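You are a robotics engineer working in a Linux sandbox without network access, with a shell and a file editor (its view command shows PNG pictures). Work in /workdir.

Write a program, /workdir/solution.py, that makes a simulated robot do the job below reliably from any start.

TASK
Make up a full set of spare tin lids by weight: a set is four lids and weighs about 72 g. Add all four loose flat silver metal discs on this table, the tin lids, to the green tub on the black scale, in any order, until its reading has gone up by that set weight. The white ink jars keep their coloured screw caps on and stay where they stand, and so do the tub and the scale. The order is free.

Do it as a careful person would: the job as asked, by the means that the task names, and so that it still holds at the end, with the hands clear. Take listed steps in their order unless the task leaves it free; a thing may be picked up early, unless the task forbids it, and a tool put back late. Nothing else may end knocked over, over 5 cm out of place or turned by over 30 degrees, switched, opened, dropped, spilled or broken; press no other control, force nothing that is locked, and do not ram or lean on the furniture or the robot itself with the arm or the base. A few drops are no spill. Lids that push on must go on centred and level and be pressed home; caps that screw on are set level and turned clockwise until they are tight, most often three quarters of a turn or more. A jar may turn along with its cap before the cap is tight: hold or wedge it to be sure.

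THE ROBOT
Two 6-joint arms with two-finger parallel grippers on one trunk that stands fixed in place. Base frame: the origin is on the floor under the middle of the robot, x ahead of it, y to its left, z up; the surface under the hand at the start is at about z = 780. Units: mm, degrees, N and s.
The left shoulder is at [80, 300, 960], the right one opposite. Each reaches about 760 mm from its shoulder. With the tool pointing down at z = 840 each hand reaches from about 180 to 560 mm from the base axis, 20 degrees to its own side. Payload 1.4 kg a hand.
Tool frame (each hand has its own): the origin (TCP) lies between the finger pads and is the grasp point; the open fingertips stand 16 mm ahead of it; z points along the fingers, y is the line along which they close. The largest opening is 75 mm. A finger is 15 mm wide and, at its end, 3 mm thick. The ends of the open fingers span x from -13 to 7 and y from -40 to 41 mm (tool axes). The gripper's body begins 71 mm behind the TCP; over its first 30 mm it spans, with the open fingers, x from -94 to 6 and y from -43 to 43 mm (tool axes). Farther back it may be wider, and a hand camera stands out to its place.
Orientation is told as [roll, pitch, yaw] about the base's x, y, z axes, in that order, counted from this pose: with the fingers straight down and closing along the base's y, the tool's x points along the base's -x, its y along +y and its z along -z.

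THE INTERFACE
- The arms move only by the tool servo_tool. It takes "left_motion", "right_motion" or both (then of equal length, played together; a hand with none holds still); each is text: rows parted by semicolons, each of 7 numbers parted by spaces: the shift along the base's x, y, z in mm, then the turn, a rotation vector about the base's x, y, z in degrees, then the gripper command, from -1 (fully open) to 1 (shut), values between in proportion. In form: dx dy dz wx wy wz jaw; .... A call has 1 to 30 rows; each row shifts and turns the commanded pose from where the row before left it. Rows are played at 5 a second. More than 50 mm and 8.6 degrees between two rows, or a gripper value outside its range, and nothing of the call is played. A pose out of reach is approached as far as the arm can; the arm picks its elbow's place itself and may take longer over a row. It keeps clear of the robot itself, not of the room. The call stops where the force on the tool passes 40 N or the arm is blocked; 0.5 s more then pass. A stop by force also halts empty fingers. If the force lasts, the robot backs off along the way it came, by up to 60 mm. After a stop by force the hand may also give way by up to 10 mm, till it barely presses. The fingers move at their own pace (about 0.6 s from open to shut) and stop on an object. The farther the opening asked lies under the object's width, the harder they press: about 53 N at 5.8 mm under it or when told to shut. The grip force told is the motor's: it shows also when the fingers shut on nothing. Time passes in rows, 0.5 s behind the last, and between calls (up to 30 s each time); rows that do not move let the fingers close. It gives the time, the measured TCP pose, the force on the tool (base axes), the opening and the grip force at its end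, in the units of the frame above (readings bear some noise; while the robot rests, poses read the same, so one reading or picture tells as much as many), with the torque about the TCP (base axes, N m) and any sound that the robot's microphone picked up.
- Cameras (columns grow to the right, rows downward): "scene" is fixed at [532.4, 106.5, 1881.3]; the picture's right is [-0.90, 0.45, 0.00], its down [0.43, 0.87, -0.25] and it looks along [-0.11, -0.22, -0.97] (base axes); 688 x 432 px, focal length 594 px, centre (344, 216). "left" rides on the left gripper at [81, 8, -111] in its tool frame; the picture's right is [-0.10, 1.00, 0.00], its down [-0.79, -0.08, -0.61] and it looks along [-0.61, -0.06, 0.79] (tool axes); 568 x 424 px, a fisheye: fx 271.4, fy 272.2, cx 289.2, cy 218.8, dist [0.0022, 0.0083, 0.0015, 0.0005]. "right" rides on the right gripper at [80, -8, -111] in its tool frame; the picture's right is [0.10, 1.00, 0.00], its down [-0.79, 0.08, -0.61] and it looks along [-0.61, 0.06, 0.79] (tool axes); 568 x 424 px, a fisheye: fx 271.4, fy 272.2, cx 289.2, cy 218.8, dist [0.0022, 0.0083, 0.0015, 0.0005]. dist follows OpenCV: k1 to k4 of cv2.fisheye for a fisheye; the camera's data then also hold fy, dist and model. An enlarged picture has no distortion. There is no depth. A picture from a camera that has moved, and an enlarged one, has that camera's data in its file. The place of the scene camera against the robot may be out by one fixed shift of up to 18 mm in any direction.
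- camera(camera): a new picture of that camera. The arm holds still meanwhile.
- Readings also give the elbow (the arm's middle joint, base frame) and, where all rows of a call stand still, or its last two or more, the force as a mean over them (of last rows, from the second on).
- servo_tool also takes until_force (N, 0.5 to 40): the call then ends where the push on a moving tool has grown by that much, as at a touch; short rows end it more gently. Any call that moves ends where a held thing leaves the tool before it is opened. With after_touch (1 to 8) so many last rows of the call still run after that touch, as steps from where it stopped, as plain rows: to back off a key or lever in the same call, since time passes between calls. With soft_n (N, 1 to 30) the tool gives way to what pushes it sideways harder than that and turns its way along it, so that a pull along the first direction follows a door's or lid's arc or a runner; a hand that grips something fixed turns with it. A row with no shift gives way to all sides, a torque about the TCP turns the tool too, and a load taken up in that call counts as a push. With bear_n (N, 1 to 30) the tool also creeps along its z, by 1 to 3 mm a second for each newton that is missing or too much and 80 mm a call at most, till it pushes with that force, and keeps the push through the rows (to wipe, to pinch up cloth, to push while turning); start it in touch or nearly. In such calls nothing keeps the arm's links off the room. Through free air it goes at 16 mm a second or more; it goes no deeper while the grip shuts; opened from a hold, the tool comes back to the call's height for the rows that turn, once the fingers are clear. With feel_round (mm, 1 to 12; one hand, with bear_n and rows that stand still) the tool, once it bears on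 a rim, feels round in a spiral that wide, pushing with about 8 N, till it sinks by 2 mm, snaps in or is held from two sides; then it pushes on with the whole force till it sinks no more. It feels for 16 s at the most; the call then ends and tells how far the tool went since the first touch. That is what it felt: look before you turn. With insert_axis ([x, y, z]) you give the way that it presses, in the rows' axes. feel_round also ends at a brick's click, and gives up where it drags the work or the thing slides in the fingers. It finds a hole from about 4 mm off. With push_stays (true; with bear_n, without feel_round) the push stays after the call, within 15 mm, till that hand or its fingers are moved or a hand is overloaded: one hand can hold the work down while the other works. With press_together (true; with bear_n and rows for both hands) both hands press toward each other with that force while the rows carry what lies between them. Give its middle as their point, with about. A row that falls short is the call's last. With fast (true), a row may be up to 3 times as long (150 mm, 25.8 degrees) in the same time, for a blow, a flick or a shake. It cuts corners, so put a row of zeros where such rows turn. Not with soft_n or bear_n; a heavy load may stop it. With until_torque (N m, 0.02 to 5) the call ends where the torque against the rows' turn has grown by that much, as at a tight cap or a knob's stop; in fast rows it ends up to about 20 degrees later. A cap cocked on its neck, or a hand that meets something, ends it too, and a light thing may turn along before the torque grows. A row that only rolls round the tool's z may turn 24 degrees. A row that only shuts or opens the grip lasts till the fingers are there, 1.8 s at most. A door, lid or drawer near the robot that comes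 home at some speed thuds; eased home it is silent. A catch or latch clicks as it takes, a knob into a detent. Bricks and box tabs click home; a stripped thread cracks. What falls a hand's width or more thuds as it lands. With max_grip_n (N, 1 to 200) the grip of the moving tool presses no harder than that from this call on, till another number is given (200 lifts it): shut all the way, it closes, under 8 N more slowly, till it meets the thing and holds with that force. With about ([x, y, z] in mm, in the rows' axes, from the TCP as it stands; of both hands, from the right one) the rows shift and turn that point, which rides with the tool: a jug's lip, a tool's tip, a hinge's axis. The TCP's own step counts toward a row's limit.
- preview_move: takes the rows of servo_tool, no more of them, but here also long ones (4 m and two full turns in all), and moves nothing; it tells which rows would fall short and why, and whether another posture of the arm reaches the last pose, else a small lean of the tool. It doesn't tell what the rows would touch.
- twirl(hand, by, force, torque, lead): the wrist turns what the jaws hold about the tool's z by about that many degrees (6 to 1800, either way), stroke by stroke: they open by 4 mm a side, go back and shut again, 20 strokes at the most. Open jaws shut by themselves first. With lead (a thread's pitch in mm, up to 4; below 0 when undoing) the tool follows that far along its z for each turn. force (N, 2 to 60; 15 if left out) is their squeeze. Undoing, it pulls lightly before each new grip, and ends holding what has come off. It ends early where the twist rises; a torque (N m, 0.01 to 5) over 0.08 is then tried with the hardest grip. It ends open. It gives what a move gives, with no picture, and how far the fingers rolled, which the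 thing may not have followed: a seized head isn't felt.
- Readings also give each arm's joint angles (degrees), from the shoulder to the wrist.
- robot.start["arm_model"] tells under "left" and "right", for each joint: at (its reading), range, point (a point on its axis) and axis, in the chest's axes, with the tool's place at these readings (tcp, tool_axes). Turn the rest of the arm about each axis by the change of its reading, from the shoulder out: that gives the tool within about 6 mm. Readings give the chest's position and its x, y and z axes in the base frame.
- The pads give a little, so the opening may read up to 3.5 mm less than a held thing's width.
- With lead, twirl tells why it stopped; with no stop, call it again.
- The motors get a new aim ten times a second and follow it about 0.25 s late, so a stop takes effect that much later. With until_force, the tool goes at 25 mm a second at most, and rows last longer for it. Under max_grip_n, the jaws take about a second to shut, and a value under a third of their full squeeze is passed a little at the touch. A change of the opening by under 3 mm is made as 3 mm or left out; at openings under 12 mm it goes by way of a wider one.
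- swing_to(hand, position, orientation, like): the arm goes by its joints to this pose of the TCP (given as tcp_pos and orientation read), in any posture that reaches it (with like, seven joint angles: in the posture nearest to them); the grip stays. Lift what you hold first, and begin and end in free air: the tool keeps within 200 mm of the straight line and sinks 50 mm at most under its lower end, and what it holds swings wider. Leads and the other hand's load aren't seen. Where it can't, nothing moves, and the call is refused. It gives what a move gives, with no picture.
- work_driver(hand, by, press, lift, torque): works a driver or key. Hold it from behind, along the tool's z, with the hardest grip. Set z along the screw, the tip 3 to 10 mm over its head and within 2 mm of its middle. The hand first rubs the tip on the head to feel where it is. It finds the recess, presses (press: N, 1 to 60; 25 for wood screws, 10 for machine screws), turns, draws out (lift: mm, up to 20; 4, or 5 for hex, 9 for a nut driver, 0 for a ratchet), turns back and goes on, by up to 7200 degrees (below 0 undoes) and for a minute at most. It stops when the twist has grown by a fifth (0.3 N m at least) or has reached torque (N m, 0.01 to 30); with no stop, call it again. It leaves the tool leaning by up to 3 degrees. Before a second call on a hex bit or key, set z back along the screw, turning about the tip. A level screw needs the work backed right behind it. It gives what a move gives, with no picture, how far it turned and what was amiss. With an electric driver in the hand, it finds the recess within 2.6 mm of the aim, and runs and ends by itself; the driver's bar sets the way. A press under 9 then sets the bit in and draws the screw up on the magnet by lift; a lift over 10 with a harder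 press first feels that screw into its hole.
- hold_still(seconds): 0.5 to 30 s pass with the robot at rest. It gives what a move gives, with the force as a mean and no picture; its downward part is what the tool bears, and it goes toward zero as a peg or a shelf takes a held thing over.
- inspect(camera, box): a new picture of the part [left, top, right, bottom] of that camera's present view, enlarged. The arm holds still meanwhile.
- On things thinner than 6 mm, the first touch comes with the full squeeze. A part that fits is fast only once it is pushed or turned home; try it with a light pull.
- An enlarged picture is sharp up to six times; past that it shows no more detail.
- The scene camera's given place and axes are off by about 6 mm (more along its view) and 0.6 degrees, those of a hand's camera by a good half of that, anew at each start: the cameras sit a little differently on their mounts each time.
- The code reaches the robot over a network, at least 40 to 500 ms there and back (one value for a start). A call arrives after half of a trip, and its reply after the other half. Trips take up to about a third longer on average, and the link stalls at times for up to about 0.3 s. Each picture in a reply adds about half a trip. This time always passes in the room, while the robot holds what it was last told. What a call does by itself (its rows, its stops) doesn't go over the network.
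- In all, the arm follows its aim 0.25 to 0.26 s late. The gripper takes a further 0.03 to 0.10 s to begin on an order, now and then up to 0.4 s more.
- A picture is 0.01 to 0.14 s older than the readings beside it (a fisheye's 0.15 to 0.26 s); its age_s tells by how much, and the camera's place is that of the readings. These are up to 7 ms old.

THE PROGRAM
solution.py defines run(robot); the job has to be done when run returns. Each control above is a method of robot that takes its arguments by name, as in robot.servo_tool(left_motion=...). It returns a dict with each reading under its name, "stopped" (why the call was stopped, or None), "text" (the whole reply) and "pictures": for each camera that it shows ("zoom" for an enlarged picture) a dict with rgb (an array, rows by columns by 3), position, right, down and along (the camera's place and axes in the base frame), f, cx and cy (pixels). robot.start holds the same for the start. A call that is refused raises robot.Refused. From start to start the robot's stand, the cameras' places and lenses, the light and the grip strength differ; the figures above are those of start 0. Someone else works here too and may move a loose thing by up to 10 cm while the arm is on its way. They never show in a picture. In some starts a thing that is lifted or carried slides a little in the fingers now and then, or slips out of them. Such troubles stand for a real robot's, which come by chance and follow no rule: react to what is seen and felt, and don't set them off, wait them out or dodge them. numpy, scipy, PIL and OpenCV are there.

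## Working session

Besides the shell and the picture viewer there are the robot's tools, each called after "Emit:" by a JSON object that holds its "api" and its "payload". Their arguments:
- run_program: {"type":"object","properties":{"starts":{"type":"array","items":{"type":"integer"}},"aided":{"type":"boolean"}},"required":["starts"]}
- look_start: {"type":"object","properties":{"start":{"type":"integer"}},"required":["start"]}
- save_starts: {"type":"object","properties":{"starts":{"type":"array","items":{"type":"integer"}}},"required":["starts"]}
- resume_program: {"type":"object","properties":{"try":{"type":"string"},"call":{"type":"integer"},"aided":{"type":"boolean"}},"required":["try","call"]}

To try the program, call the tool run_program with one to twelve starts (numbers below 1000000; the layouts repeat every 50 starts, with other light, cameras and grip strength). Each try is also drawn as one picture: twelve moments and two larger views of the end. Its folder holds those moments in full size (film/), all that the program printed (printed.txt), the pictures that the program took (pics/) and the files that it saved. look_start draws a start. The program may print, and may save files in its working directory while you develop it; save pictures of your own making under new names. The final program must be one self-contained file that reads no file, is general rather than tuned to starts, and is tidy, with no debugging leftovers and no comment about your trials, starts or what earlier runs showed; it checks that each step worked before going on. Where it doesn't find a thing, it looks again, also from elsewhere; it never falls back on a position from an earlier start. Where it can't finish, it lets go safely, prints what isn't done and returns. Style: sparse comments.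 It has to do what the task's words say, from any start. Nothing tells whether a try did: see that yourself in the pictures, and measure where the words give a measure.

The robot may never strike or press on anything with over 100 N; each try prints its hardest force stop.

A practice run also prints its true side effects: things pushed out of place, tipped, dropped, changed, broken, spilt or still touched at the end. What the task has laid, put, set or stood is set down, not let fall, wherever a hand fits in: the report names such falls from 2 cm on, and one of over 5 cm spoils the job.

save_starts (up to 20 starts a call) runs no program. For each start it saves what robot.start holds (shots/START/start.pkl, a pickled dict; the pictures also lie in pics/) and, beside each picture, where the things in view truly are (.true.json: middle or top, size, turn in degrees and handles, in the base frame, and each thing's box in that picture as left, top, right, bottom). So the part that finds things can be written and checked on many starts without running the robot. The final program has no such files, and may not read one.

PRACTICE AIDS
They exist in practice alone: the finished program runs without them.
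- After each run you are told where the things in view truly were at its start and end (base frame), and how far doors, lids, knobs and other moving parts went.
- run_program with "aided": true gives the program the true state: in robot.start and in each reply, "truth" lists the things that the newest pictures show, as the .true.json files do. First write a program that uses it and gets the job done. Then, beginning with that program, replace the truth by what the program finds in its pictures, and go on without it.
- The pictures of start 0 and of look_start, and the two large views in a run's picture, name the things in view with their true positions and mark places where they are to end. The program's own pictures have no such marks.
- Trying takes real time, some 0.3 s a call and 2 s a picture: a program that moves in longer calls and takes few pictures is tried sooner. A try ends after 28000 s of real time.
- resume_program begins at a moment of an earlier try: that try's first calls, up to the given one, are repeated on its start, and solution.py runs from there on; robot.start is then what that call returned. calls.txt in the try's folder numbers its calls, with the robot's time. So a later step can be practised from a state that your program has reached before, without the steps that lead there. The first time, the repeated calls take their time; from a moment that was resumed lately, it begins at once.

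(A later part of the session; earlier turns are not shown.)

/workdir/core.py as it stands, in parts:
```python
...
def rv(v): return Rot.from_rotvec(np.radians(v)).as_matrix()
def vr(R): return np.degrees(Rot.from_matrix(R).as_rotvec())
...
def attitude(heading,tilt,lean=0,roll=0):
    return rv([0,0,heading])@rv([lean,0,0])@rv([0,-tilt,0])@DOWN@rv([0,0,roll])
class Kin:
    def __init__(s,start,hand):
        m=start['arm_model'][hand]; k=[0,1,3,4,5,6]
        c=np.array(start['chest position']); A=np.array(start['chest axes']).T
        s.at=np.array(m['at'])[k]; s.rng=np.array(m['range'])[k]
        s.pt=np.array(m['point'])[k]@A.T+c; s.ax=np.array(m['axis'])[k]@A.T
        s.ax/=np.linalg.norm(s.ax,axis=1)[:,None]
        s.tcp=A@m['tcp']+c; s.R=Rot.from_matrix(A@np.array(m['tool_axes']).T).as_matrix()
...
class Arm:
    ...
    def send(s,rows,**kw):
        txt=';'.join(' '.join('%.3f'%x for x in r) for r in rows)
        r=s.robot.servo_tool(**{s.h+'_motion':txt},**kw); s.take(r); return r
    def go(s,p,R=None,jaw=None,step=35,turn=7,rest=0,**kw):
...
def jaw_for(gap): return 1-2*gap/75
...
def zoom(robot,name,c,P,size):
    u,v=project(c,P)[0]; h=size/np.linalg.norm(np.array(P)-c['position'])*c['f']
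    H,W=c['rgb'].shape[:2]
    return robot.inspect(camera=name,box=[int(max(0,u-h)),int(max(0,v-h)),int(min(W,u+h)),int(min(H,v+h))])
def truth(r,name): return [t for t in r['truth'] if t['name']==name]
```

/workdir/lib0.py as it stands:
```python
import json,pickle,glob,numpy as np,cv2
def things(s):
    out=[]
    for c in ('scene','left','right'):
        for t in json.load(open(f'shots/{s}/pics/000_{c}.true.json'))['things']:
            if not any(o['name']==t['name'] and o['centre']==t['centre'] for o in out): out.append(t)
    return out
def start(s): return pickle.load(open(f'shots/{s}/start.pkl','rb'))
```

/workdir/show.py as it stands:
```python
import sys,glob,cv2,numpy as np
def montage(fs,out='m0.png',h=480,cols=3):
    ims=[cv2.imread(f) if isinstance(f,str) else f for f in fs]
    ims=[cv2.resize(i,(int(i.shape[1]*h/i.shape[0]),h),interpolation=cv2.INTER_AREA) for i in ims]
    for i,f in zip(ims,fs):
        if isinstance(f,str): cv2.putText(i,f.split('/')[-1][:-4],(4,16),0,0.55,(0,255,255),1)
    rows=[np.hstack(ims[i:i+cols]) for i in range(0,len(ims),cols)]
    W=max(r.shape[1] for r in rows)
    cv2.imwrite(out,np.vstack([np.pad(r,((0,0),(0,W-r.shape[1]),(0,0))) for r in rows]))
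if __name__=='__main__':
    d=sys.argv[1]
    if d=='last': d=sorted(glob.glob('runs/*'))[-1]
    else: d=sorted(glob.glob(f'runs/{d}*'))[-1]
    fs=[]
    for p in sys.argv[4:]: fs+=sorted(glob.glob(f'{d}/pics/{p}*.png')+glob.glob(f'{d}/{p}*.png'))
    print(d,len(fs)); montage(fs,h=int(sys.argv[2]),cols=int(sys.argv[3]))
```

```bash
cd /workdir; cat > vis.py <<'E'
UP = np.array([0.0, 0.0, 1.0])


def unit(v):
    v = np.asarray(v, float)
    return v / np.linalg.norm(v, axis=-1, keepdims=True)


def frame_about(normal, toward):
    """Columns x, y, z with z along normal and x as near to toward as it can be."""
    z = unit(normal)
    y = unit(np.cross(z, toward))
    return np.c_[np.cross(y, z), y, z]


def to_pixels(pic, points):
    d = np.asarray(points, float) - pic['position']
    x, y, z = d @ pic['right'], d @ pic['down'], d @ pic['along']
    if pic.get('model') == 'fisheye':
        r = np.hypot(x, y) + 1e-9
        t = np.arctan2(r, z)
        s = t * np.polyval([*pic['dist'][::-1], 1], t * t) / r
    else:
        s = 1 / np.maximum(z, 1e-3)
    return np.stack([pic['cx'] + pic['f'] * x * s - 0.5,
                     pic['cy'] + pic.get('fy', pic['f']) * y * s - 0.5], -1)


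def sample(image, uv):
    uv = np.asarray(uv, np.float32)
    return cv2.remap(image, uv[..., 0], uv[..., 1], cv2.INTER_LINEAR, borderMode=cv2.BORDER_REPLICATE)


class View:
    """A picture redrawn as if its camera looked straight at a point, at so many pixels a mm."""

    def __init__(self, pic, target, half, scale):
        self.eye = pic['position']
        self.range = np.linalg.norm(target - self.eye)
        self.axes = frame_about(target - self.eye, pic['right'])
        self.f = self.range * scale
        self.mid = int(half * scale)
        self.scale = scale
        k = (np.arange(2 * self.mid + 1) - self.mid) / self.f
        rays = np.stack([*np.meshgrid(k, k), np.ones((len(k), len(k)))], -1) @ self.axes.T
        source = pic['rgb'].astype(np.float32)
        shrink = pic['f'] / self.f
        if shrink > 1.2:
            source = cv2.GaussianBlur(source, (0, 0), 0.45 * shrink)
        self.rgb = cv2.GaussianBlur(sample(source, to_pixels(pic, self.eye + rays)), (0, 0), 0.8)

    def pixels(self, points):
        d = (points - self.eye) @ self.axes
        return self.mid + self.f * d[..., :2] / d[..., 2:]

    def outline(self, shape, centre, axes):
        points = centre + shape[:, :3] @ axes.T
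        uv = self.pixels(points)
        t = unit(self.pixels(points + shape[:, 3:6] @ axes.T) - uv)
        return uv, np.c_[-t[:, 1], t[:, 0]]

    def edge_maps(self, bins):
        gx = cv2.Sobel(self.rgb, cv2.CV_32F, 1, 0) / 8
        gy = cv2.Sobel(self.rgb, cv2.CV_32F, 0, 1) / 8
        whole = (gx * gx + gy * gy).mean(2)
        maps = []
        for a in np.arange(bins) * np.pi / bins:
            part = ((gx * float(np.cos(a)) + gy * float(np.sin(a))) ** 2).mean(2)
            maps.append(np.sqrt(part) / (np.sqrt(part) + 4) * (part / (whole + 1e-3)) ** 3)
        return maps

    def nearest_edges(self, uv, normal, reach):
        """Offset (pixels) along each normal to the best edge near by, and that edge's strength."""
        steps = np.arange(-np.ceil(reach) - 2, np.ceil(reach) + 2.01, 0.5)
        line = uv[:, None] + steps[:, None] * normal[:, None]
        side = np.c_[normal[:, 1], -normal[:, 0]][:, None]
        profile = sum(sample(self.rgb, line + k * side) for k in (-3, -1.5, 0, 1.5, 3)) / 5
        slope = np.sqrt(((profile[:, 2:] - profile[:, :-2]) ** 2).mean(2))
        a, b, c, at = slope[:, :-2], slope[:, 1:-1], slope[:, 2:], steps[2:-2]
        worth = ((b >= a) & (b > c)) * b / (b + 4) * np.exp(-(at / reach) ** 2)
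        i, k = np.arange(len(uv)), worth.argmax(1)
        a, b, c = a[i, k], b[i, k], c[i, k]
        offset = at[k] + 0.25 * np.clip((a - c) / np.minimum(a - 2 * b + c, -1e-6), -1, 1)
        return offset, (worth[i, k] > 0) * b / (b + 2.5)


def arc(radius, height, count, span=180, middle=0):
    """Points and tangents on a circle about z; angle 0 is the side that faces the camera."""
    a = np.radians(middle + span * ((np.arange(count) + 0.5) * 2 / count - 1))
    return np.c_[radius * np.cos(a), radius * np.sin(a), np.full(count, height), -np.sin(a), np.cos(a), 0 * a]


def search_outline(view, shape, centre, axes, reach, depths, tilts, keep):
    """The best few poses of a shape on a grid of shifts, depths and tilts."""
    bins, n = 12, int(reach * view.scale)
    pad = view.mid
    maps = [np.pad(m, pad) for m in view.edge_maps(bins)]
    found = []
    for depth in depths:
        at = centre + depth * unit(centre - view.eye)
        for tilt in tilts:
            turned = axes @ rv([*tilt, 0])
            uv, normal = view.outline(shape, at, turned)
            which = np.round(np.arctan2(normal[:, 1], normal[:, 0]) / np.pi * bins).astype(int) % bins
            corner = np.clip(np.round(uv).astype(int) + pad - n, 0, len(maps[0]) - 2 * n - 1)
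            total = sum(maps[b][v:v + 2 * n + 1, u:u + 2 * n + 1] for b, (u, v) in zip(which, corner))
            for _ in range(2):
                v, u = np.unravel_index(total.argmax(), total.shape)
                swing = rv(np.degrees(view.axes @ [n - v, u - n, 0] / view.f))
                found.append((total[v, u] / len(shape), view.eye + swing @ (at - view.eye), swing @ turned))
                total[max(0, v - 5):v + 6, max(0, u - 5):u + 6] = 0
    best = []
    for item in sorted(found, key=lambda f: -f[0]):
        if len(best) < keep and all(np.linalg.norm(item[1] - b[1]) > 4 for b in best):
            best.append(item)
    return best


def snap_outline(view, shape, centre, axes, tilt_sd, hidden=None, reaches=(3, 2, 1.3, 1, 1)):
    """Draws a shape onto the edges near it. Gives its support (0 to 1), place and axes."""
    x = np.zeros(5)
    prior = np.diag([1e-3, 1e-3, 1e-3, tilt_sd ** -2, tilt_sd ** -2])

    def pose(x):
        return centre + x[:3], axes @ rv([x[3], x[4], 0])

    for reach in reaches:
        uv, normal = view.outline(shape, *pose(x))
        offset, strength = view.nearest_edges(uv, normal, reach * view.scale)
        offset /= view.scale
        seen = ~hidden(view, uv) if hidden else np.ones(len(uv), bool)
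        slopes = np.stack([((view.outline(shape, *pose(x + 0.1 * e))[0] - uv) * normal).sum(1)
                           for e in np.eye(5)], 1) / (0.1 * view.scale)
        step = np.zeros(5)
        for _ in range(4):
            miss = offset - slopes @ step
            w = 4 * seen * strength / (1 + (miss / (0.3 * reach)) ** 2) ** 2
            step = np.linalg.solve(slopes.T * w @ slopes + prior + 0.01 * np.eye(5),
                                   slopes.T * w @ offset - prior @ x)
        x += step
    agree = strength * np.exp(-((offset - slopes @ step) / (0.6 * reaches[-1])) ** 2)
    return (agree[seen].sum() / max(seen.sum(), 0.6 * len(seen)), *pose(x))


def lid_outline(elevation, fine):
    """The edges of a lid that show from this elevation, about the middle of its top."""
    parts = [arc(50, 0, 72 if fine else 48)]
    if elevation < 65:
        parts.append(arc(50, -3, 28 if fine else 12, 65))
    if elevation < 40:
        parts.append(arc(44, -11, 20 if fine else 10, 50))
    if fine:
        parts.append(arc(42, 0, 36))
    return np.vstack(parts)


def fit_lid(pic, guess, reach, depth, tilt, hidden=None, normal=UP):
    """Support, middle of the top and normal of the lid that lies near a guess."""
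    axes = frame_about(normal, pic['position'] - guess)
    elevation = np.degrees(np.arcsin(unit(pic['position'] - guess) @ axes[:, 2]))
    rough = View(pic, guess, 62 + reach, 0.8)
    steps = np.linspace(-tilt, tilt, 2 * int(np.ceil(tilt / 3.5)) + 1)
    depths = np.linspace(-depth, depth, 2 * int(np.ceil(depth / (0.03 * rough.range))) + 1)
    best = None
    for _, centre, turned in search_outline(rough, lid_outline(elevation, False), guess, axes, reach, depths,
                                            [(a, b) for a in steps for b in steps], 5):
        turned = frame_about(turned[:, 2], pic['position'] - centre)
        rise = np.degrees(np.arcsin(unit(pic['position'] - centre) @ turned[:, 2]))
        fit = snap_outline(View(pic, centre, 66, 2.5), lid_outline(rise, True), centre, turned, max(tilt, 0.1), hidden)
        if best is None or fit[0] > best[0]:
            best = fit
    return best[0], best[1], best[2][:, 2]


def finger_outline(gap):
    """Edges of both fingertips as the hand's camera sees them, in tool axes."""
    z = np.linspace(14, -22, 25)
    outer = np.c_[0 * z + 6.5, np.interp(z, [-24, -14, -9, 14], [12.8, 8.55, 7.0, 2.9]), z]
    z = np.linspace(13, -10, 12)
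    inner = np.c_[-4 - 0.85 * (16 - z), np.interp(z, [-12, 3], [0.3, -0.3]), z]
    tip = np.c_[np.full(6, 6.5), np.linspace(1.2, 2.0, 6), np.full(6, 15.7)]
    one = np.vstack([np.c_[e, unit(np.gradient(e, axis=0))] for e in (outer, inner, tip)])
    one[:, 1] += gap / 2
    return np.vstack([one, one * [1, -1, 1, 1, -1, 1]])


def fit_fingers(pic, tcp, axes, gap):
    """Support, and where the TCP seems to lie in tool axes as seen by the hand's camera."""
    shape = finger_outline(gap)
    starts = search_outline(View(pic, tcp, 75, 1.5), shape, tcp, axes, 10, np.linspace(-8, 8, 9), [(0, 0)], 3)
    view = View(pic, tcp, 75, 3)
    fits = [snap_outline(view, shape, centre, axes, 0.01, reaches=(1.5, 1, 0.7, 0.7)) for _, centre, _ in starts]
    support, centre, _ = max(fits, key=lambda f: f[0])
    return support, (centre - tcp) @ axes
E
cat > dev.py <<'E'
from core import *
import json,pickle,glob,time
exec(open('vis.py').read())
from show import montage
def loadpic(f):
    c={k:(np.array(v) if isinstance(v,list) else v) for k,v in json.load(open(f[:-4]+'.json')).items()}
    c['rgb']=cv2.imread(f)[:,:,::-1].copy(); return c
def draw(pic,shape,centre,axes,half=70,scale=3.5):
    v=View(pic,centre,half,scale); im=np.clip(v.rgb[:,:,::-1],0,255).astype(np.uint8).copy()
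    for u in v.outline(shape,centre,axes)[0]: cv2.circle(im,tuple((u*16).astype(int)),20,(0,0,255),-1,cv2.LINE_AA,4)
    return im
def drawlid(pic,c,n,**k):
    ax=frame_about(n,pic['position']-c); el=np.degrees(np.arcsin(unit(pic['position']-c)@n))
    return draw(pic,lid_outline(el,True),c,ax,**k)
E
cat > t5.py <<'E'
from dev import *
np.set_printoptions(precision=2)
for f in sorted(glob.glob('runs/009*/fing.pkl')):
    d=pickle.load(open(f,'rb'))
    for h in('left','right'):
        o=[fit_fingers(z,p,R,gap) for hh,gap,p,R,z in d if hh==h and gap>20]
        hh,gap,p,R,z=[x for x in d if x[0]==h][0]
        o.append(fit_fingers(loadpic(glob.glob(f[:-8]+f'pics/0?[1-9]_{h}.png')[0]),p,R,gap))
        print(f[9:15],h,*[f'{s:.2f} {x}' for s,x in o])
ims=[]
for n,lid in (('008_left',[440,100,897]),('009_zoom',[440,100,897]),('012_left',[440,100,897]),('013_zoom',[440,100,897]),('021_right',[590,-300,897]),('022_zoom',[590,-300,897]),('024_right',[590,-300,897]),('025_zoom',[590,-300,897])):
    pic=loadpic(f'runs/008_start1/pics/{n}.png'); t=time.time()
    s,c,nn=fit_lid(pic,np.array(lid,float),35,30,7); print(n,round(s,2),c-lid,np.degrees(nn[:2]),round(time.time()-t,2))
    ims.append(drawlid(pic,c,nn))
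montage(ims,h=450,cols=4)
E
ls runs/008_start1/pics | grep png | tr '\n' ' '; python3 t5.py
```

```text
000_left.png 000_right.png 000_scene.png 005_left.png 006_zoom.png 008_left.png 009_zoom.png 011_left.png 013_zoom.png 014_scene.png 017_right.png 018_zoom.png 021_right.png 022_zoom.png 024_right.png 025_zoom.png 027_scene.png start0 left 0.85 [ 3.63 -2.24 -4.1 ] 0.86 [ 3.76 -2.23 -4.55] 0.80 [ 3.66 -2.33 -4.08]
start0 right 0.78 [ 1.43  2.59 -5.32] 0.85 [ 1.8   2.62 -6.21] 0.71 [ 1.37  2.49 -5.42]
start2 left 0.85 [-3.89  3.28  3.26] 0.83 [-3.09  3.41  1.88] 0.82 [-4.07  3.16  3.43]
start2 right 0.72 [-1.07  4.56  4.18] 0.81 [0.23 4.23 0.88] 0.67 [-1.13  4.42  4.28]
start3 left 0.87 [0.19 0.62 1.56] 0.83 [0.28 0.51 1.07] 0.84 [0.18 0.52 1.39]
start3 right 0.82 [-0.34  2.16 -1.02] 0.79 [ 0.    1.96 -1.47] 0.78 [-0.37  2.18 -1.26]
start4 left 0.86 [ 0.79 -0.28 -1.08] 0.85 [ 1.33 -0.14 -1.99] 0.82 [ 0.71 -0.37 -1.09]
start4 right 0.76 [0.   0.44 0.48] 0.78 [ 0.41  0.44 -0.97] 0.67 [-0.08  0.5   0.56]
start5 left 0.90 [0.33 3.05 2.62] 0.89 [1.05 3.23 1.7 ] 0.88 [0.35 2.96 2.46]
start5 right 0.81 [-0.06  3.11 -4.13] 0.80 [ 0.51  2.88 -5.28] 0.76 [-0.08  3.03 -4.26]
start6 left 0.89 [ 4.37 -0.75 -0.45] 0.87 [ 4.98 -0.52 -1.19] 0.87 [ 4.29 -0.84 -0.44]
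start6 right 0.84 [ 2.08  3.21 -1.19] 0.89 [ 2.6   3.13 -2.22] 0.83 [ 2.07  3.1  -1.1 ]
008_left 0.52 [-0.78  4.46 -8.19] [-0.1  -2.61] 0.17
009_zoom 0.72 [-1.05  4.55 -7.86] [ 0.01 -2.78] 0.18Traceback (most recent call last):
  File "/workdir/t5.py", line 12, in <module>
    pic=loadpic(f'runs/008_start1/pics/{n}.png'); t=time.time()
  File "/workdir/dev.py", line 6, in loadpic
    c={k:(np.array(v) if isinstance(v,list) else v) for k,v in json.load(open(f[:-4]+'.json')).items()}
                                                                         ~~~~^^^^^^^^^^^^^^^^
FileNotFoundError: [Errno 2] No such file or directory: 'runs/008_start1/pics/012_left.json'
```

View /workdir/m0.png

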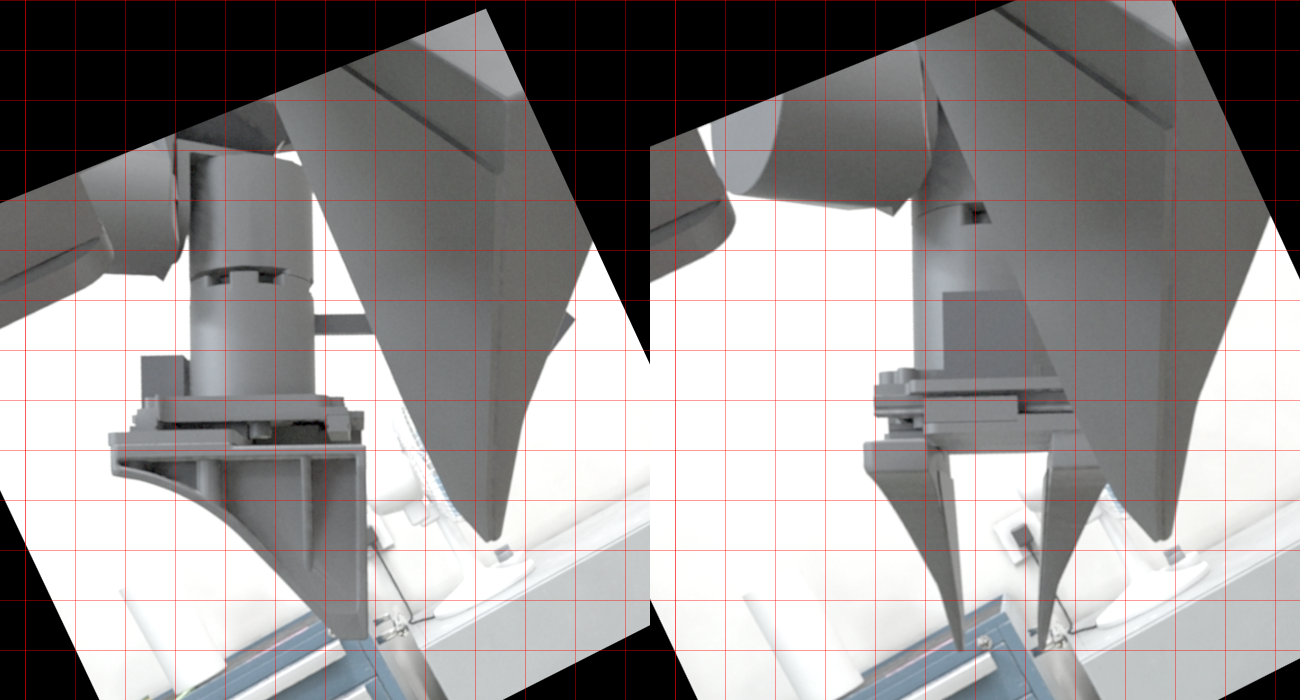

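```bash
cd /workdir; sed -i 's/012_left/011_left/' t5.py; python3 t5.py | tail -8
```

```text
008_left 0.52 [-0.78  4.46 -8.19] [-0.1  -2.61] 0.17
009_zoom 0.72 [-1.05  4.55 -7.86] [ 0.01 -2.78] 0.17
011_left 0.64 [-0.26  4.17 -9.44] [-0.06 -2.85] 0.18
013_zoom 0.74 [-0.05  3.86 -9.48] [-0.01 -2.79] 0.18
021_right 0.62 [-12.19   5.93   9.64] [-0.94  1.31] 0.18
022_zoom 0.7 [-11.75   5.74   9.62] [-1.06  1.31] 0.19
024_right 0.66 [-12.81   6.57   7.74] [-0.99  1.3 ] 0.18
025_zoom 0.75 [-12.7    6.41   7.82] [-1.06  1.32] 0.18
```

View /workdir/m0.png

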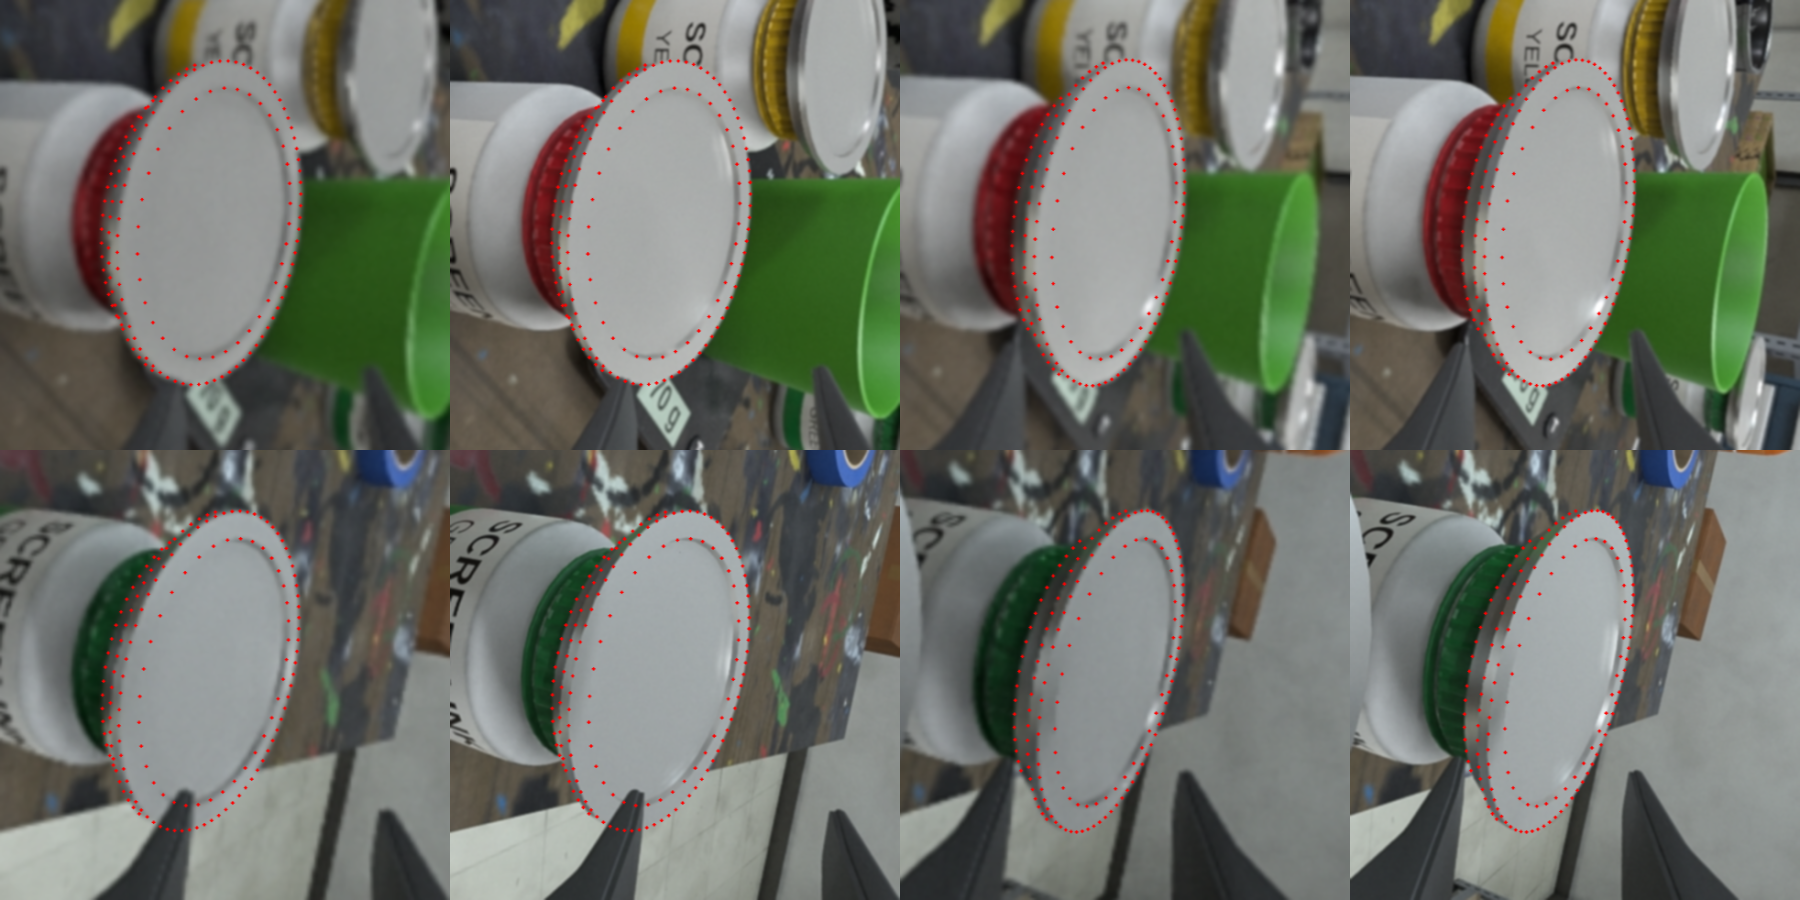

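```bash
cd /workdir; cat > exp0.py <<'E'
def pt(r,near,d=90):
    print('   T',[ (t['centre'],t['tilt']) for t in truth(r,'tin lid') if np.hypot(*(np.array(t['centre'])-near)[:2])<d])
def shot(a):
    c=a.robot.camera(camera=a.h)['pictures'][a.h]
    return dict(c,position=c['position']-a.R@a.off)
def calib(a):
    a.off=np.zeros(3)
    s,a.off=fit_fingers(shot(a),a.p,a.R,a.gap); print('calib',round(s,2),a.off)
def settle(a,p,R,tol=1.0,n=5,gain=0.9):
    bias=getattr(a,'bias',np.zeros(3))*0
    a.quiet=True
    a.go(p+bias,R)
    es=[a.p-p]
    for i in range(n):
        e=p-a.p
        if np.linalg.norm(e)<tol: break
        a.go(a.cp+gain*e,R); es.append(a.p-p)
    a.quiet=False
    print('settle',*es,'bias',a.cp-p,vr(a.R@R.T))
def grasp_pose(c,n,hd,pitch,roll,rt,gap,below):
    F=frame_about(n,rv([0,0,hd])[:,0]); A=F@attitude(0,90-pitch,0,roll)
    up=A[:,1]*np.sign(A[2,1])
    tip=c-F[:,0]*rt-n*(11+below)
    return tip+up*gap/2-A@[1,0,16],A,F
E
cat > exp.py <<'E'
def run(robot):
    R=Arm(robot,'right'); L=Arm(robot,'left')
    R.go([300,-300,990],attitude(0,20))
    L.go([380,300,1000],attitude(0,20))
    for a,lid,hd,roll,pitch,rt in ((L,[440,100,897],-28,90,25,38.5),(R,[440,-300,897],10,90,20,45.5)):
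        lid=np.array(lid,float); G=28
        p,A,F=grasp_pose(lid,UP,hd,pitch,roll,rt,G,7)
        a.go(a.cp,A); calib(a)
        a.go(p-A[:,2]*30+[0,0,40],A,jaw=jaw_for(G),rest=1)
        s,c,n=fit_lid(shot(a),lid,35,30,7); print('lid',round(s,2),c-lid,np.degrees(n[:2]))
        p,A,F=grasp_pose(c,n,hd,pitch,roll,rt,a.gap,7)
        settle(a,p-A[:,2]*22,A,2)
        s,c,n=fit_lid(shot(a),c,8,8,3,normal=n); print('lid',round(s,2),c-lid,np.degrees(n[:2]))
        p,A,F=grasp_pose(c,n,hd,pitch,roll,rt,a.gap,7)
        settle(a,p,A,1)
        pic=shot(a)
        s,c,n=fit_lid(pic,c,8,8,3,normal=n); print('lid',round(s,2),c-lid,np.degrees(n[:2]))
        r=zoom(robot,a.h,pic,a.p+a.R@[0,0,25],45); pt(r,lid)
        r=a.send([[0,0,0,0,0,0,1]]*2,max_grip_n=20); a.jaw=1; print(a.p-p,a.F,a.gap,r[a.h+'_grasp_force']); pt(r,lid)
        r=zoom(robot,a.h,pic,a.p+a.R@[0,0,25],45)
        for k in range(3):
            r=a.go(a.cp+[0,0,20],step=8); pt(r,lid)
        r=zoom(robot,a.h,pic,a.p+a.R@[0,0,40],70); pt(r,lid)
        r=a.send([[0,0,0,0,0,0,1]]*2,max_grip_n=60); print(a.gap,r[a.h+'_grasp_force']); pt(r,lid)
        r=a.go(a.cp+[0,0,40]); pt(r,lid)
    robot.camera(camera='scene')
E
sed -i 's/^        print(s.h,.go./        if not getattr(s,"quiet",0): print(s.h,"go"/' core.py
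cat core.py vis.py exp0.py exp.py > solution.py
```

```text
(no output)
```

Emit:
{"api": "run_program", "payload": {"starts": [1], "aided": true}}

```text
start 1: the program ran to its end; ended at 49 s after 46 calls; force stops 0; side effects: tin lid is still touched; tin lid is still touched; picture: runs/010_start1/film.png
truly, at the start (base frame, mm): tin lid middle [440.0, 100.0, 892.0], turned -90.0 degrees; green tub middle [568.0, -100.0, 853.0], turned -90.0 degrees; tin lid middle [440.0, -300.0, 892.0], turned -90.0 degrees; tin lid middle [590.0, 50.0, 892.0], turned -90.0 degrees; tin lid middle [590.0, -300.0, 892.0], turned -90.0 degrees; lid middle [440.0, -300.0, 878.0], turned -90.0 degrees; blue ink jar middle [440.0, -300.0, 831.0], turned -90.0 degrees; lid middle [440.0, 100.0, 878.0], turned -90.0 degrees; red ink jar middle [440.0, 100.0, 831.0], turned -90.0 degrees; ink scale tare button middle [464.0, -155.0, 799.0], slid to -0.0 (shut 0.0, open 2.0); red ink pot middle [615.0, 285.0, 828.0], turned -10.0 degrees; black rag middle [634.0, 400.0, 789.0], its own corners [[565.0, 348.0, 780.0], [700.0, 342.0, 780.0], [706.0, 466.0, 780.0], [552.0, 464.0, 784.0]], 74% lying open; lid middle [590.0, -300.0, 878.0], turned -90.0 degrees; green ink jar middle [590.0, -300.0, 831.0], turned -90.0 degrees; lid middle [590.0, 50.0, 878.0], turned -90.0 degrees; yellow ink jar middle [590.0, 50.0, 831.0], turned -90.0 degrees
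truly, at the end (base frame, mm): tin lid middle [438.0, 102.0, 972.0], turned -92.0 degrees; green tub middle [568.0, -100.0, 853.0], turned -90.0 degrees; tin lid middle [439.0, -299.0, 979.0], turned -90.0 degrees; tin lid middle [590.0, 50.0, 892.0], turned -90.0 degrees; tin lid middle [590.0, -300.0, 892.0], turned -90.0 degrees; lid middle [440.0, 100.0, 878.0], turned -90.0 degrees; lid middle [440.0, -300.0, 878.0], turned -90.0 degrees; red ink jar middle [440.0, 100.0, 831.0], turned -90.0 degrees; blue ink jar middle [440.0, -300.0, 831.0], turned -90.0 degrees; lid middle [590.0, -300.0, 878.0], turned -90.0 degrees; lid middle [590.0, 50.0, 878.0], turned -90.0 degrees; ink scale tare button middle [464.0, -155.0, 799.0], slid to -0.0 (shut 0.0, open 2.0); green ink jar middle [590.0, -300.0, 831.0], turned -90.0 degrees; yellow ink jar middle [590.0, 50.0, 831.0], turned -90.0 degrees; red ink pot middle [615.0, 285.0, 828.0], turned -10.0 degrees; ink scale middle [550.0, -100.0, 789.0], turned -90.0 degrees
truly, parts that move: ink scale tare button slides from 0 (shut) to 2 (open) mm: -0 at the start, -0 to -0 on the way, -0 at the end
.2 -2.3] [-0.  -2.9]
   T [([440.0, 100.0, 892.0], 0)]
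[ 1.9 -1.4  4.7] [ 1.1 -1.7  1.9] 12.2 17.1
   T [([445.0, 98.0, 896.0], 7)]
left go [398.2 127.6 915.8] err [ 0.1 -0.2  1. ] [-0.3 -0.6 -0.1] F [-0.1  0.4 -2.5] gap 10.9 19.6 q [ 38.   -0.1 158.2 -42.1 100.1 -88. ] None []
   T [([441.0, 100.0, 903.0], 17)]
left go [398.2 127.6 935.8] err [-2.5  1.3 -6.1] [ 0.6  0.6 -0.2] F [ 0.4  0.6 -3.1] gap 10.5 18.5 q [ 38.1  -5.3 156.4 -33.5 100.1 -88. ] None []
   T [([438.0, 103.0, 911.0], 22)]
left go [398.2 127.6 955.8] err [-2.6  0.9 -6.2] [ 0.7  0.7 -0.2] F [ 0.   0.9 -5.5] gap 10.5 18.2 q [ 38.1 -10.1 153.9 -26.2 100.1 -88. ] None []
   T [([438.0, 103.0, 931.0], 22)]
   T [([438.0, 103.0, 931.0], 22)]
10.1 51.0
   T [([437.0, 102.0, 931.0], 23)]
left go [398.2 127.6 995.8] err [-1.1  1.3 -5.9] [ 0.3  0.6 -0.2] F [-0.9 -1.  -1.8] gap 10.1 51.7 q [ 37.8 -17.  147.9 -13.5  99.7 -87.9] None []
   T [([437.0, 102.0, 971.0], 23)]
right go [ 300. -300.  990.] err [-0.5 -0.4  1.5] [-0.1  0.1  0.3] F [0.7 0.3 2. ] gap 75.0 0.0 q [-37.3 -55.8 165.1   9.2  46.2  69.3] None []
calib 0.81 [ 6.5 -0.7 -6.7]
right go [ 357.5 -315.6  947.9] err [-1.2  0.3  0.6] [-0.   0.1  0.3] F [-3.   0.2  1.4] gap 28.3 0.0 q [-29.9 -23.2 167.8 -29.   52.8  73.8] None []
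lid 0.64 [-5.9  0.1  5.4] [-0.8  1.4]
settle [ 1.  -1.9  3.5] [ 0.1  0.2 -1.3] bias [-0.9  1.7 -3.2] [ 0.2 -0.1  0.4]
lid 0.64 [-6.2  0.9  3.7] [-0.8  1.4]
settle [-2.9 -0.6 -1.5] [ 0.2  1.1 -0.1] [ 0.6  0.  -0.9] [ 0.5 -0.2 -0.5] bias [ 1.9 -0.5  2.4] [0.2 0.4 0.2]
lid 0.64 [-5.2  0.9  3.8] [-0.9  1.3]
   T [([440.0, -300.0, 892.0], 0)]
[ 0.7 -0.3  0.3] [-0.9 -0.8 -0.6] 10.8 23.6
   T [([441.0, -300.0, 893.0], 1)]
right go [ 381.  -310.2  923.3] err [-2.5  1.3 -3.7] [0.2 0.8 0.2] F [-1.4 -1.6  1.4] gap 10.1 19.5 q [-24.6  -6.9 168.7 -47.8  58.   75.5] None []
   T [([439.0, -299.0, 901.0], 13)]
right go [ 381.  -310.2  943.3] err [-2.7  1.2 -4.2] [0.2 0.7 0.1] F [-3.2  2.1 -0.1] gap 10.1 19.9 q [-24.6 -14.5 166.6 -38.3  58.1  75.5] None []
   T [([439.0, -299.0, 920.0], 13)]
right go [ 381.  -310.2  963.3] err [-1.9  0.5 -4.7] [0.2 0.7 0.1] F [ 0.   0.4 -2.8] gap 10.1 20.4 q [-24.6 -20.4 163.7 -29.5  58.1  75.5] None []
   T [([440.0, -299.0, 940.0], 13)]
   T [([440.0, -299.0, 940.0], 13)]
9.7 51.2
   T [([440.0, -300.0, 941.0], 13)]
right go [ 381.  -310.2 1003.3] err [-2.1  0.4 -5.4] [ 0.2  0.7 -0. ] F [ 1.1  1.  -2.9] gap 9.7 50.8 q [-24.6 -28.8 157.3 -14.7  58.2  75.6] None []
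   T [([439.0, -299.0, 979.0], 13)]
```

```bash
cd /workdir; python3 show.py last 450 3 '0??_zoom'
```

```text
runs/010_start1 6
```

View /workdir/m0.png

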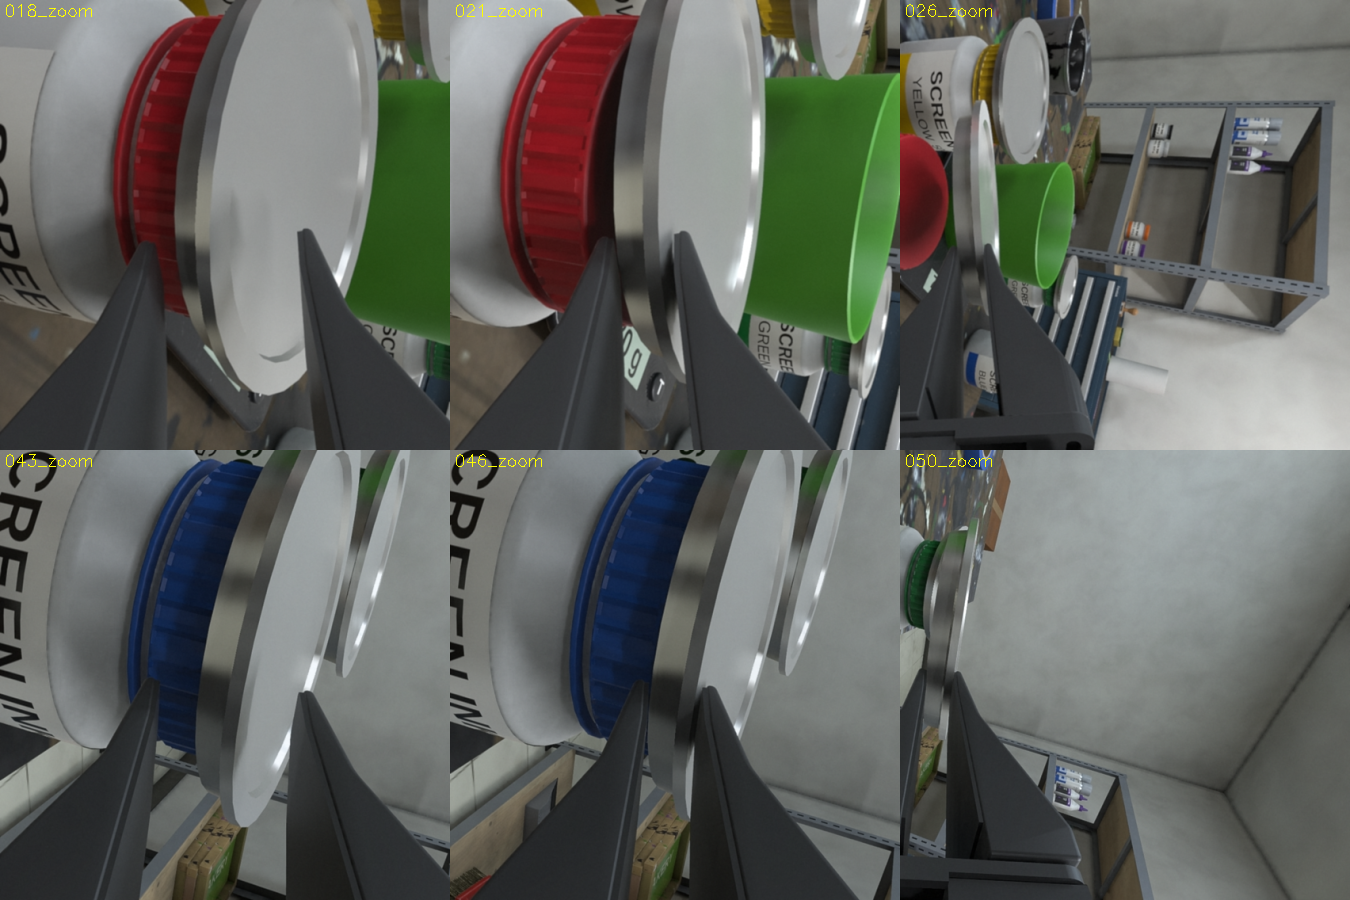

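```bash
cd /workdir; cat > t6.py <<'E'
from dev import *
from lib0 import *
np.set_printoptions(precision=2)
pic=loadpic('runs/003_start0/pics/002_zoom.png')
# radial profile around tub rim and floor
def best(z,rs):
    for r in rs:
        c=np.array([618,-100,z],float); ax=frame_about(UP,pic['position']-c)
        sh=arc(r,0,90)
        v=View(pic,c,90,0.8); s=search_outline(v,sh,c,ax,20,[0],[(0,0)],1)[0]
        print(z,r,round(s[0],2),s[1],end=' | ')
    print()
best(908,[64,65,66,67,68,69,70]); best(800,[54,56,57,58,59,60,61,62,64])
ims=[]
for n in ('018_zoom','021_zoom'): pass
pic=loadpic('runs/008_start1/pics/009_zoom.png')
c=np.array([568,-100,908.]); ax=frame_about(UP,pic['position']-c)
sh=arc(68,0,90); v=View(pic,c,110,0.8); s=search_outline(v,sh,c,ax,40,np.linspace(-30,30,7),[(a,b) for a in(-3,0,3) for b in (-3,0,3)],1)[0]
s=snap_outline(View(pic,s[1],90,2.5),sh,s[1],s[2],5); print(s[:2])
ims.append(draw(pic,np.vstack([sh,arc(66,0,30),arc(60,-110,60)]),s[1],s[2],140,2.5))
pic=loadpic('runs/003_start0/pics/002_zoom.png')
c=np.array([618,-100,908.]); ax=frame_about(UP,pic['position']-c)
s=search_outline(View(pic,c,110,0.8),sh,c,ax,20,[0],[(0,0)],1)[0]
s=snap_outline(View(pic,s[1],90,2.5),sh,s[1],s[2],0.5); print(s[:2])
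ims.append(draw(pic,np.vstack([sh,arc(66,0,30),arc(58,-108,60)]),s[1],s[2],90,4))
montage(ims,h=700,cols=2)
E
python3 t6.py
```

```text
908 64 0.52 [ 597.94 -101.51  906.76] | 908 65 0.62 [ 599.06 -102.04  906.95] | 908 66 0.65 [ 599.06 -102.04  906.95] | 908 67 0.71 [ 601.29 -103.09  907.33] | 908 68 0.74 [ 601.85 -101.98  907.14] | 908 69 0.8 [ 600.18 -102.56  907.14] | 908 70 0.8 [ 600.18 -102.56  907.14] | 
800 54 0.47 [ 601.84 -101.93  799.21] | 800 56 0.56 [ 599.06 -104.72  799.58] | 800 57 0.58 [ 597.37 -102.55  799.05] | 800 58 0.6 [ 596.26 -102.02  798.88] | 800 59 0.58 [ 595.7  -103.12  799.07] | 800 60 0.55 [ 598.49 -103.08  799.22] | 800 61 0.54 [ 599.61 -103.61  799.4 ] | 800 62 0.53 [ 599.06 -104.72  799.58] | 800 64 0.49 [ 600.74 -106.89  800.11] | 
(np.float64(0.6038711877660539), array([561.57, -96.97, 887.71]))
(np.float64(0.541777688616115), array([ 601.92, -103.59,  902.38]))
```

View /workdir/m0.png

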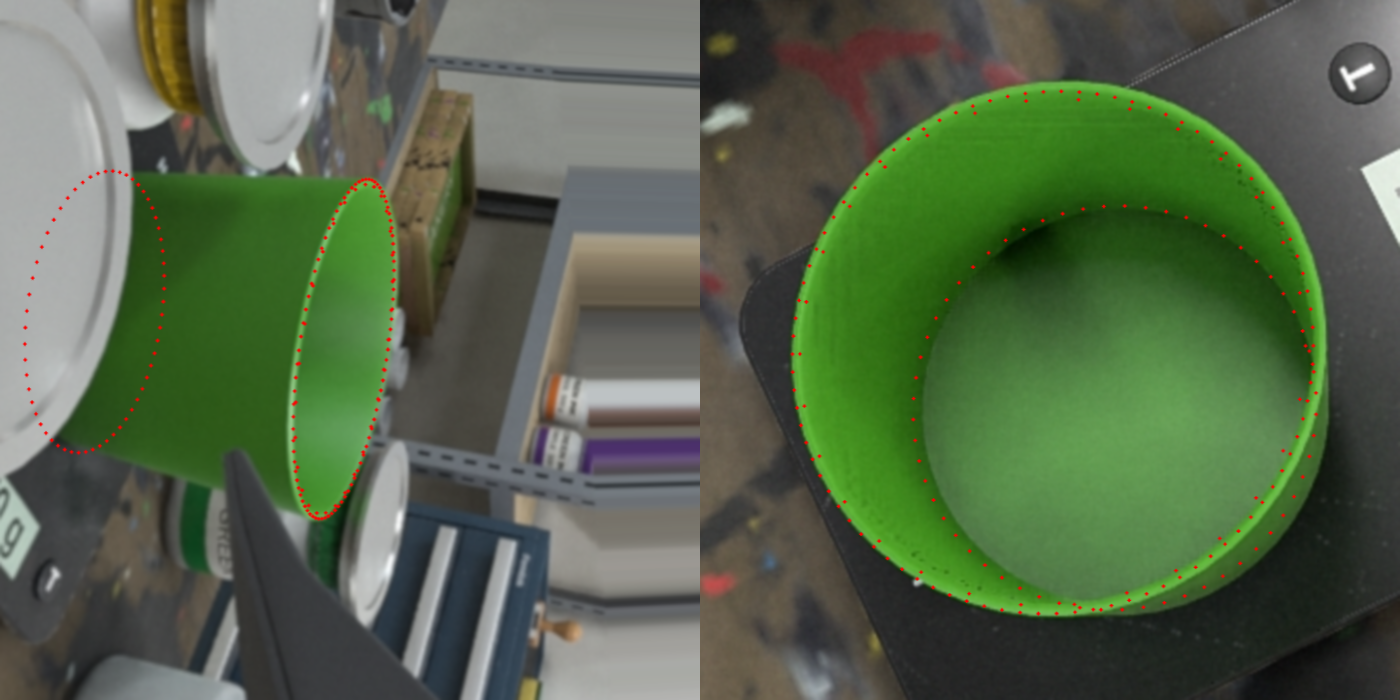

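```bash
cd /workdir; cat >> exp0.py <<'E'
def hand_points(gap):
    pts=[]
    for z in np.r_[16,np.arange(10,-61,-5)]:
        x0=np.interp(z,[-52,-45,-35,16],[-94,-70,-52,-4]); t=np.interp(z,[-52,-40,-24,-9,16],[31,21,13,7,2.7])
        for x in np.linspace(x0,7,4):
            for y in (gap/2,gap/2+t): pts+=[(x,y,z),(x,-y,z)]
    pts+=[(x,y,z) for x in np.linspace(-94,7,9) for y in np.linspace(-43,43,7) for z in(-62,-85)]
    a=np.arange(12)*np.pi/6
    pts+=[(-44+29*np.cos(t),29*np.sin(t),z) for t in a for z in np.arange(-100,-200,-25)]
    pts+=[(x,y,-118) for x in np.arange(-10,80,10) for y in (-10,10)]
    pts+=[(84+20*np.cos(t),y,-114+20*np.sin(t)) for t in a for y in(-26,0,26)]
    return np.array(pts,float)
def tub_clear(P,rim):
    d=P-rim; r=np.hypot(d[:,0],d[:,1]); z=np.minimum(d[:,2],0)
    wall=np.interp(z,[-108,0],[58.5,67.5])
    return np.hypot(r-wall,d[:,2]-z).min()-1.5
def place_pose(rim,n,psi,alpha,beta,roll,centre,floor,reach):
    F=frame_about(n,rv([0,0,psi])[:,0]); A=F@attitude(0,90-alpha,0,roll)
    up=A[:,1]*np.sign(A[2,1]); slope=A[:,2].copy()
    A=A@rv([0,-beta,0])
    foot=rim+F[:,0]*reach+n*floor
    mid=foot-50*slope+5.5*up
    return mid-A@centre,A,slope,F
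E
cat > t7.py <<'E'
from dev import *
exec(open('exp0.py').read())
a=np.arange(36)*np.pi/18
for depth in (11,20):
  cen=np.array([1,0,66-depth])
  lid=np.array([cen+[50*np.cos(t),y,50*np.sin(t)] for t in a for y in(-5.5,5.5)])
  for lvl in (0,3):
    for alpha in (40,45,50,55,60,65):
        best=None
        for reach in np.arange(56,30,-1):
            p,A,_,_=place_pose(np.zeros(3),UP,0,alpha,0,90,cen,-108+11*lvl,reach)
            if np.all(np.hypot(*(p+lid@A.T)[:,:2].T)<np.interp((p+lid@A.T)[:,2],[-108,0],[57,66])-3): break
        o=[]
        for beta in (0,8,15,22,30):
            p,A,_,_=place_pose(np.zeros(3),UP,0,alpha,beta,90,cen,-108+11*lvl,reach)
            P=p+hand_points(17)@A.T; z=P[:,2]; r=np.hypot(P[:,0],P[:,1]); bad=((z<0)&(r>67.5)).any()
            o.append(round(tub_clear(P,np.zeros(3))*(-1 if bad else 1),1))
        print(depth,lvl,alpha,reach,np.array(o),'fall',round(50*np.sin(np.radians(alpha))+5.5*np.cos(np.radians(alpha))-5.5))
E
python3 t7.py
```

```text
11 0 40 46 [1.4 1.2 1.4 1.3 0.7] fall 31
11 0 45 45 [1.2 1.5 1.  1.5 0.9] fall 34
11 0 50 43 [1.3 0.4 0.5 1.3 1.1] fall 36
11 0 55 41 [0.5 0.3 1.  0.1 1.1] fall 39
11 0 60 38 [-0.7  5.8  2.1 -0.5  1. ] fall 41
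11 0 65 35 [ 6.7 15.4 11.9  6.1 -1.1] fall 42
11 3 40 50 [1.2 1.1 0.8 1.1 0.8] fall 31
11 3 45 48 [ 3.4  6.1  3.7 -0.  -0.9] fall 34
11 3 50 47 [12.6 16.7 13.9  9.9  4. ] fall 36
11 3 55 45 [21.4 27.2 23.9 19.1 12.5] fall 39
11 3 60 43 [29.7 36.5 33.3 27.8 20.4] fall 41
11 3 65 40 [36.8 44.4 41.6 35.3 27. ] fall 42
20 0 40 46 [1.4 1.3 1.3 1.2 1.5] fall 31
20 0 45 45 [1.4 1.4 0.7 1.3 1.1] fall 34
20 0 50 43 [ 1.4 -0.   0.9  0.6  0.3] fall 36
20 0 55 41 [ 0.7 -0.3  0.9 -0.   1. ] fall 39
20 0 60 38 [-0.8  1.1  0.9  0.4  0.2] fall 41
20 0 65 35 [0.5 9.7 6.8 0.9 1.4] fall 42
20 3 40 50 [0.8 0.9 1.3 0.6 0.7] fall 31
20 3 45 48 [ 0.2  1.7 -0.3 -0.8  0.6] fall 34
20 3 50 47 [ 7.8 12.1  9.9  6.   1.6] fall 36
20 3 55 45 [16.1 22.1 19.4 15.5  9.4] fall 39
20 3 60 43 [23.9 31.1 29.1 24.5 17.3] fall 41
20 3 65 40 [30.8 38.8 38.1 32.2 24.3] fall 42
```

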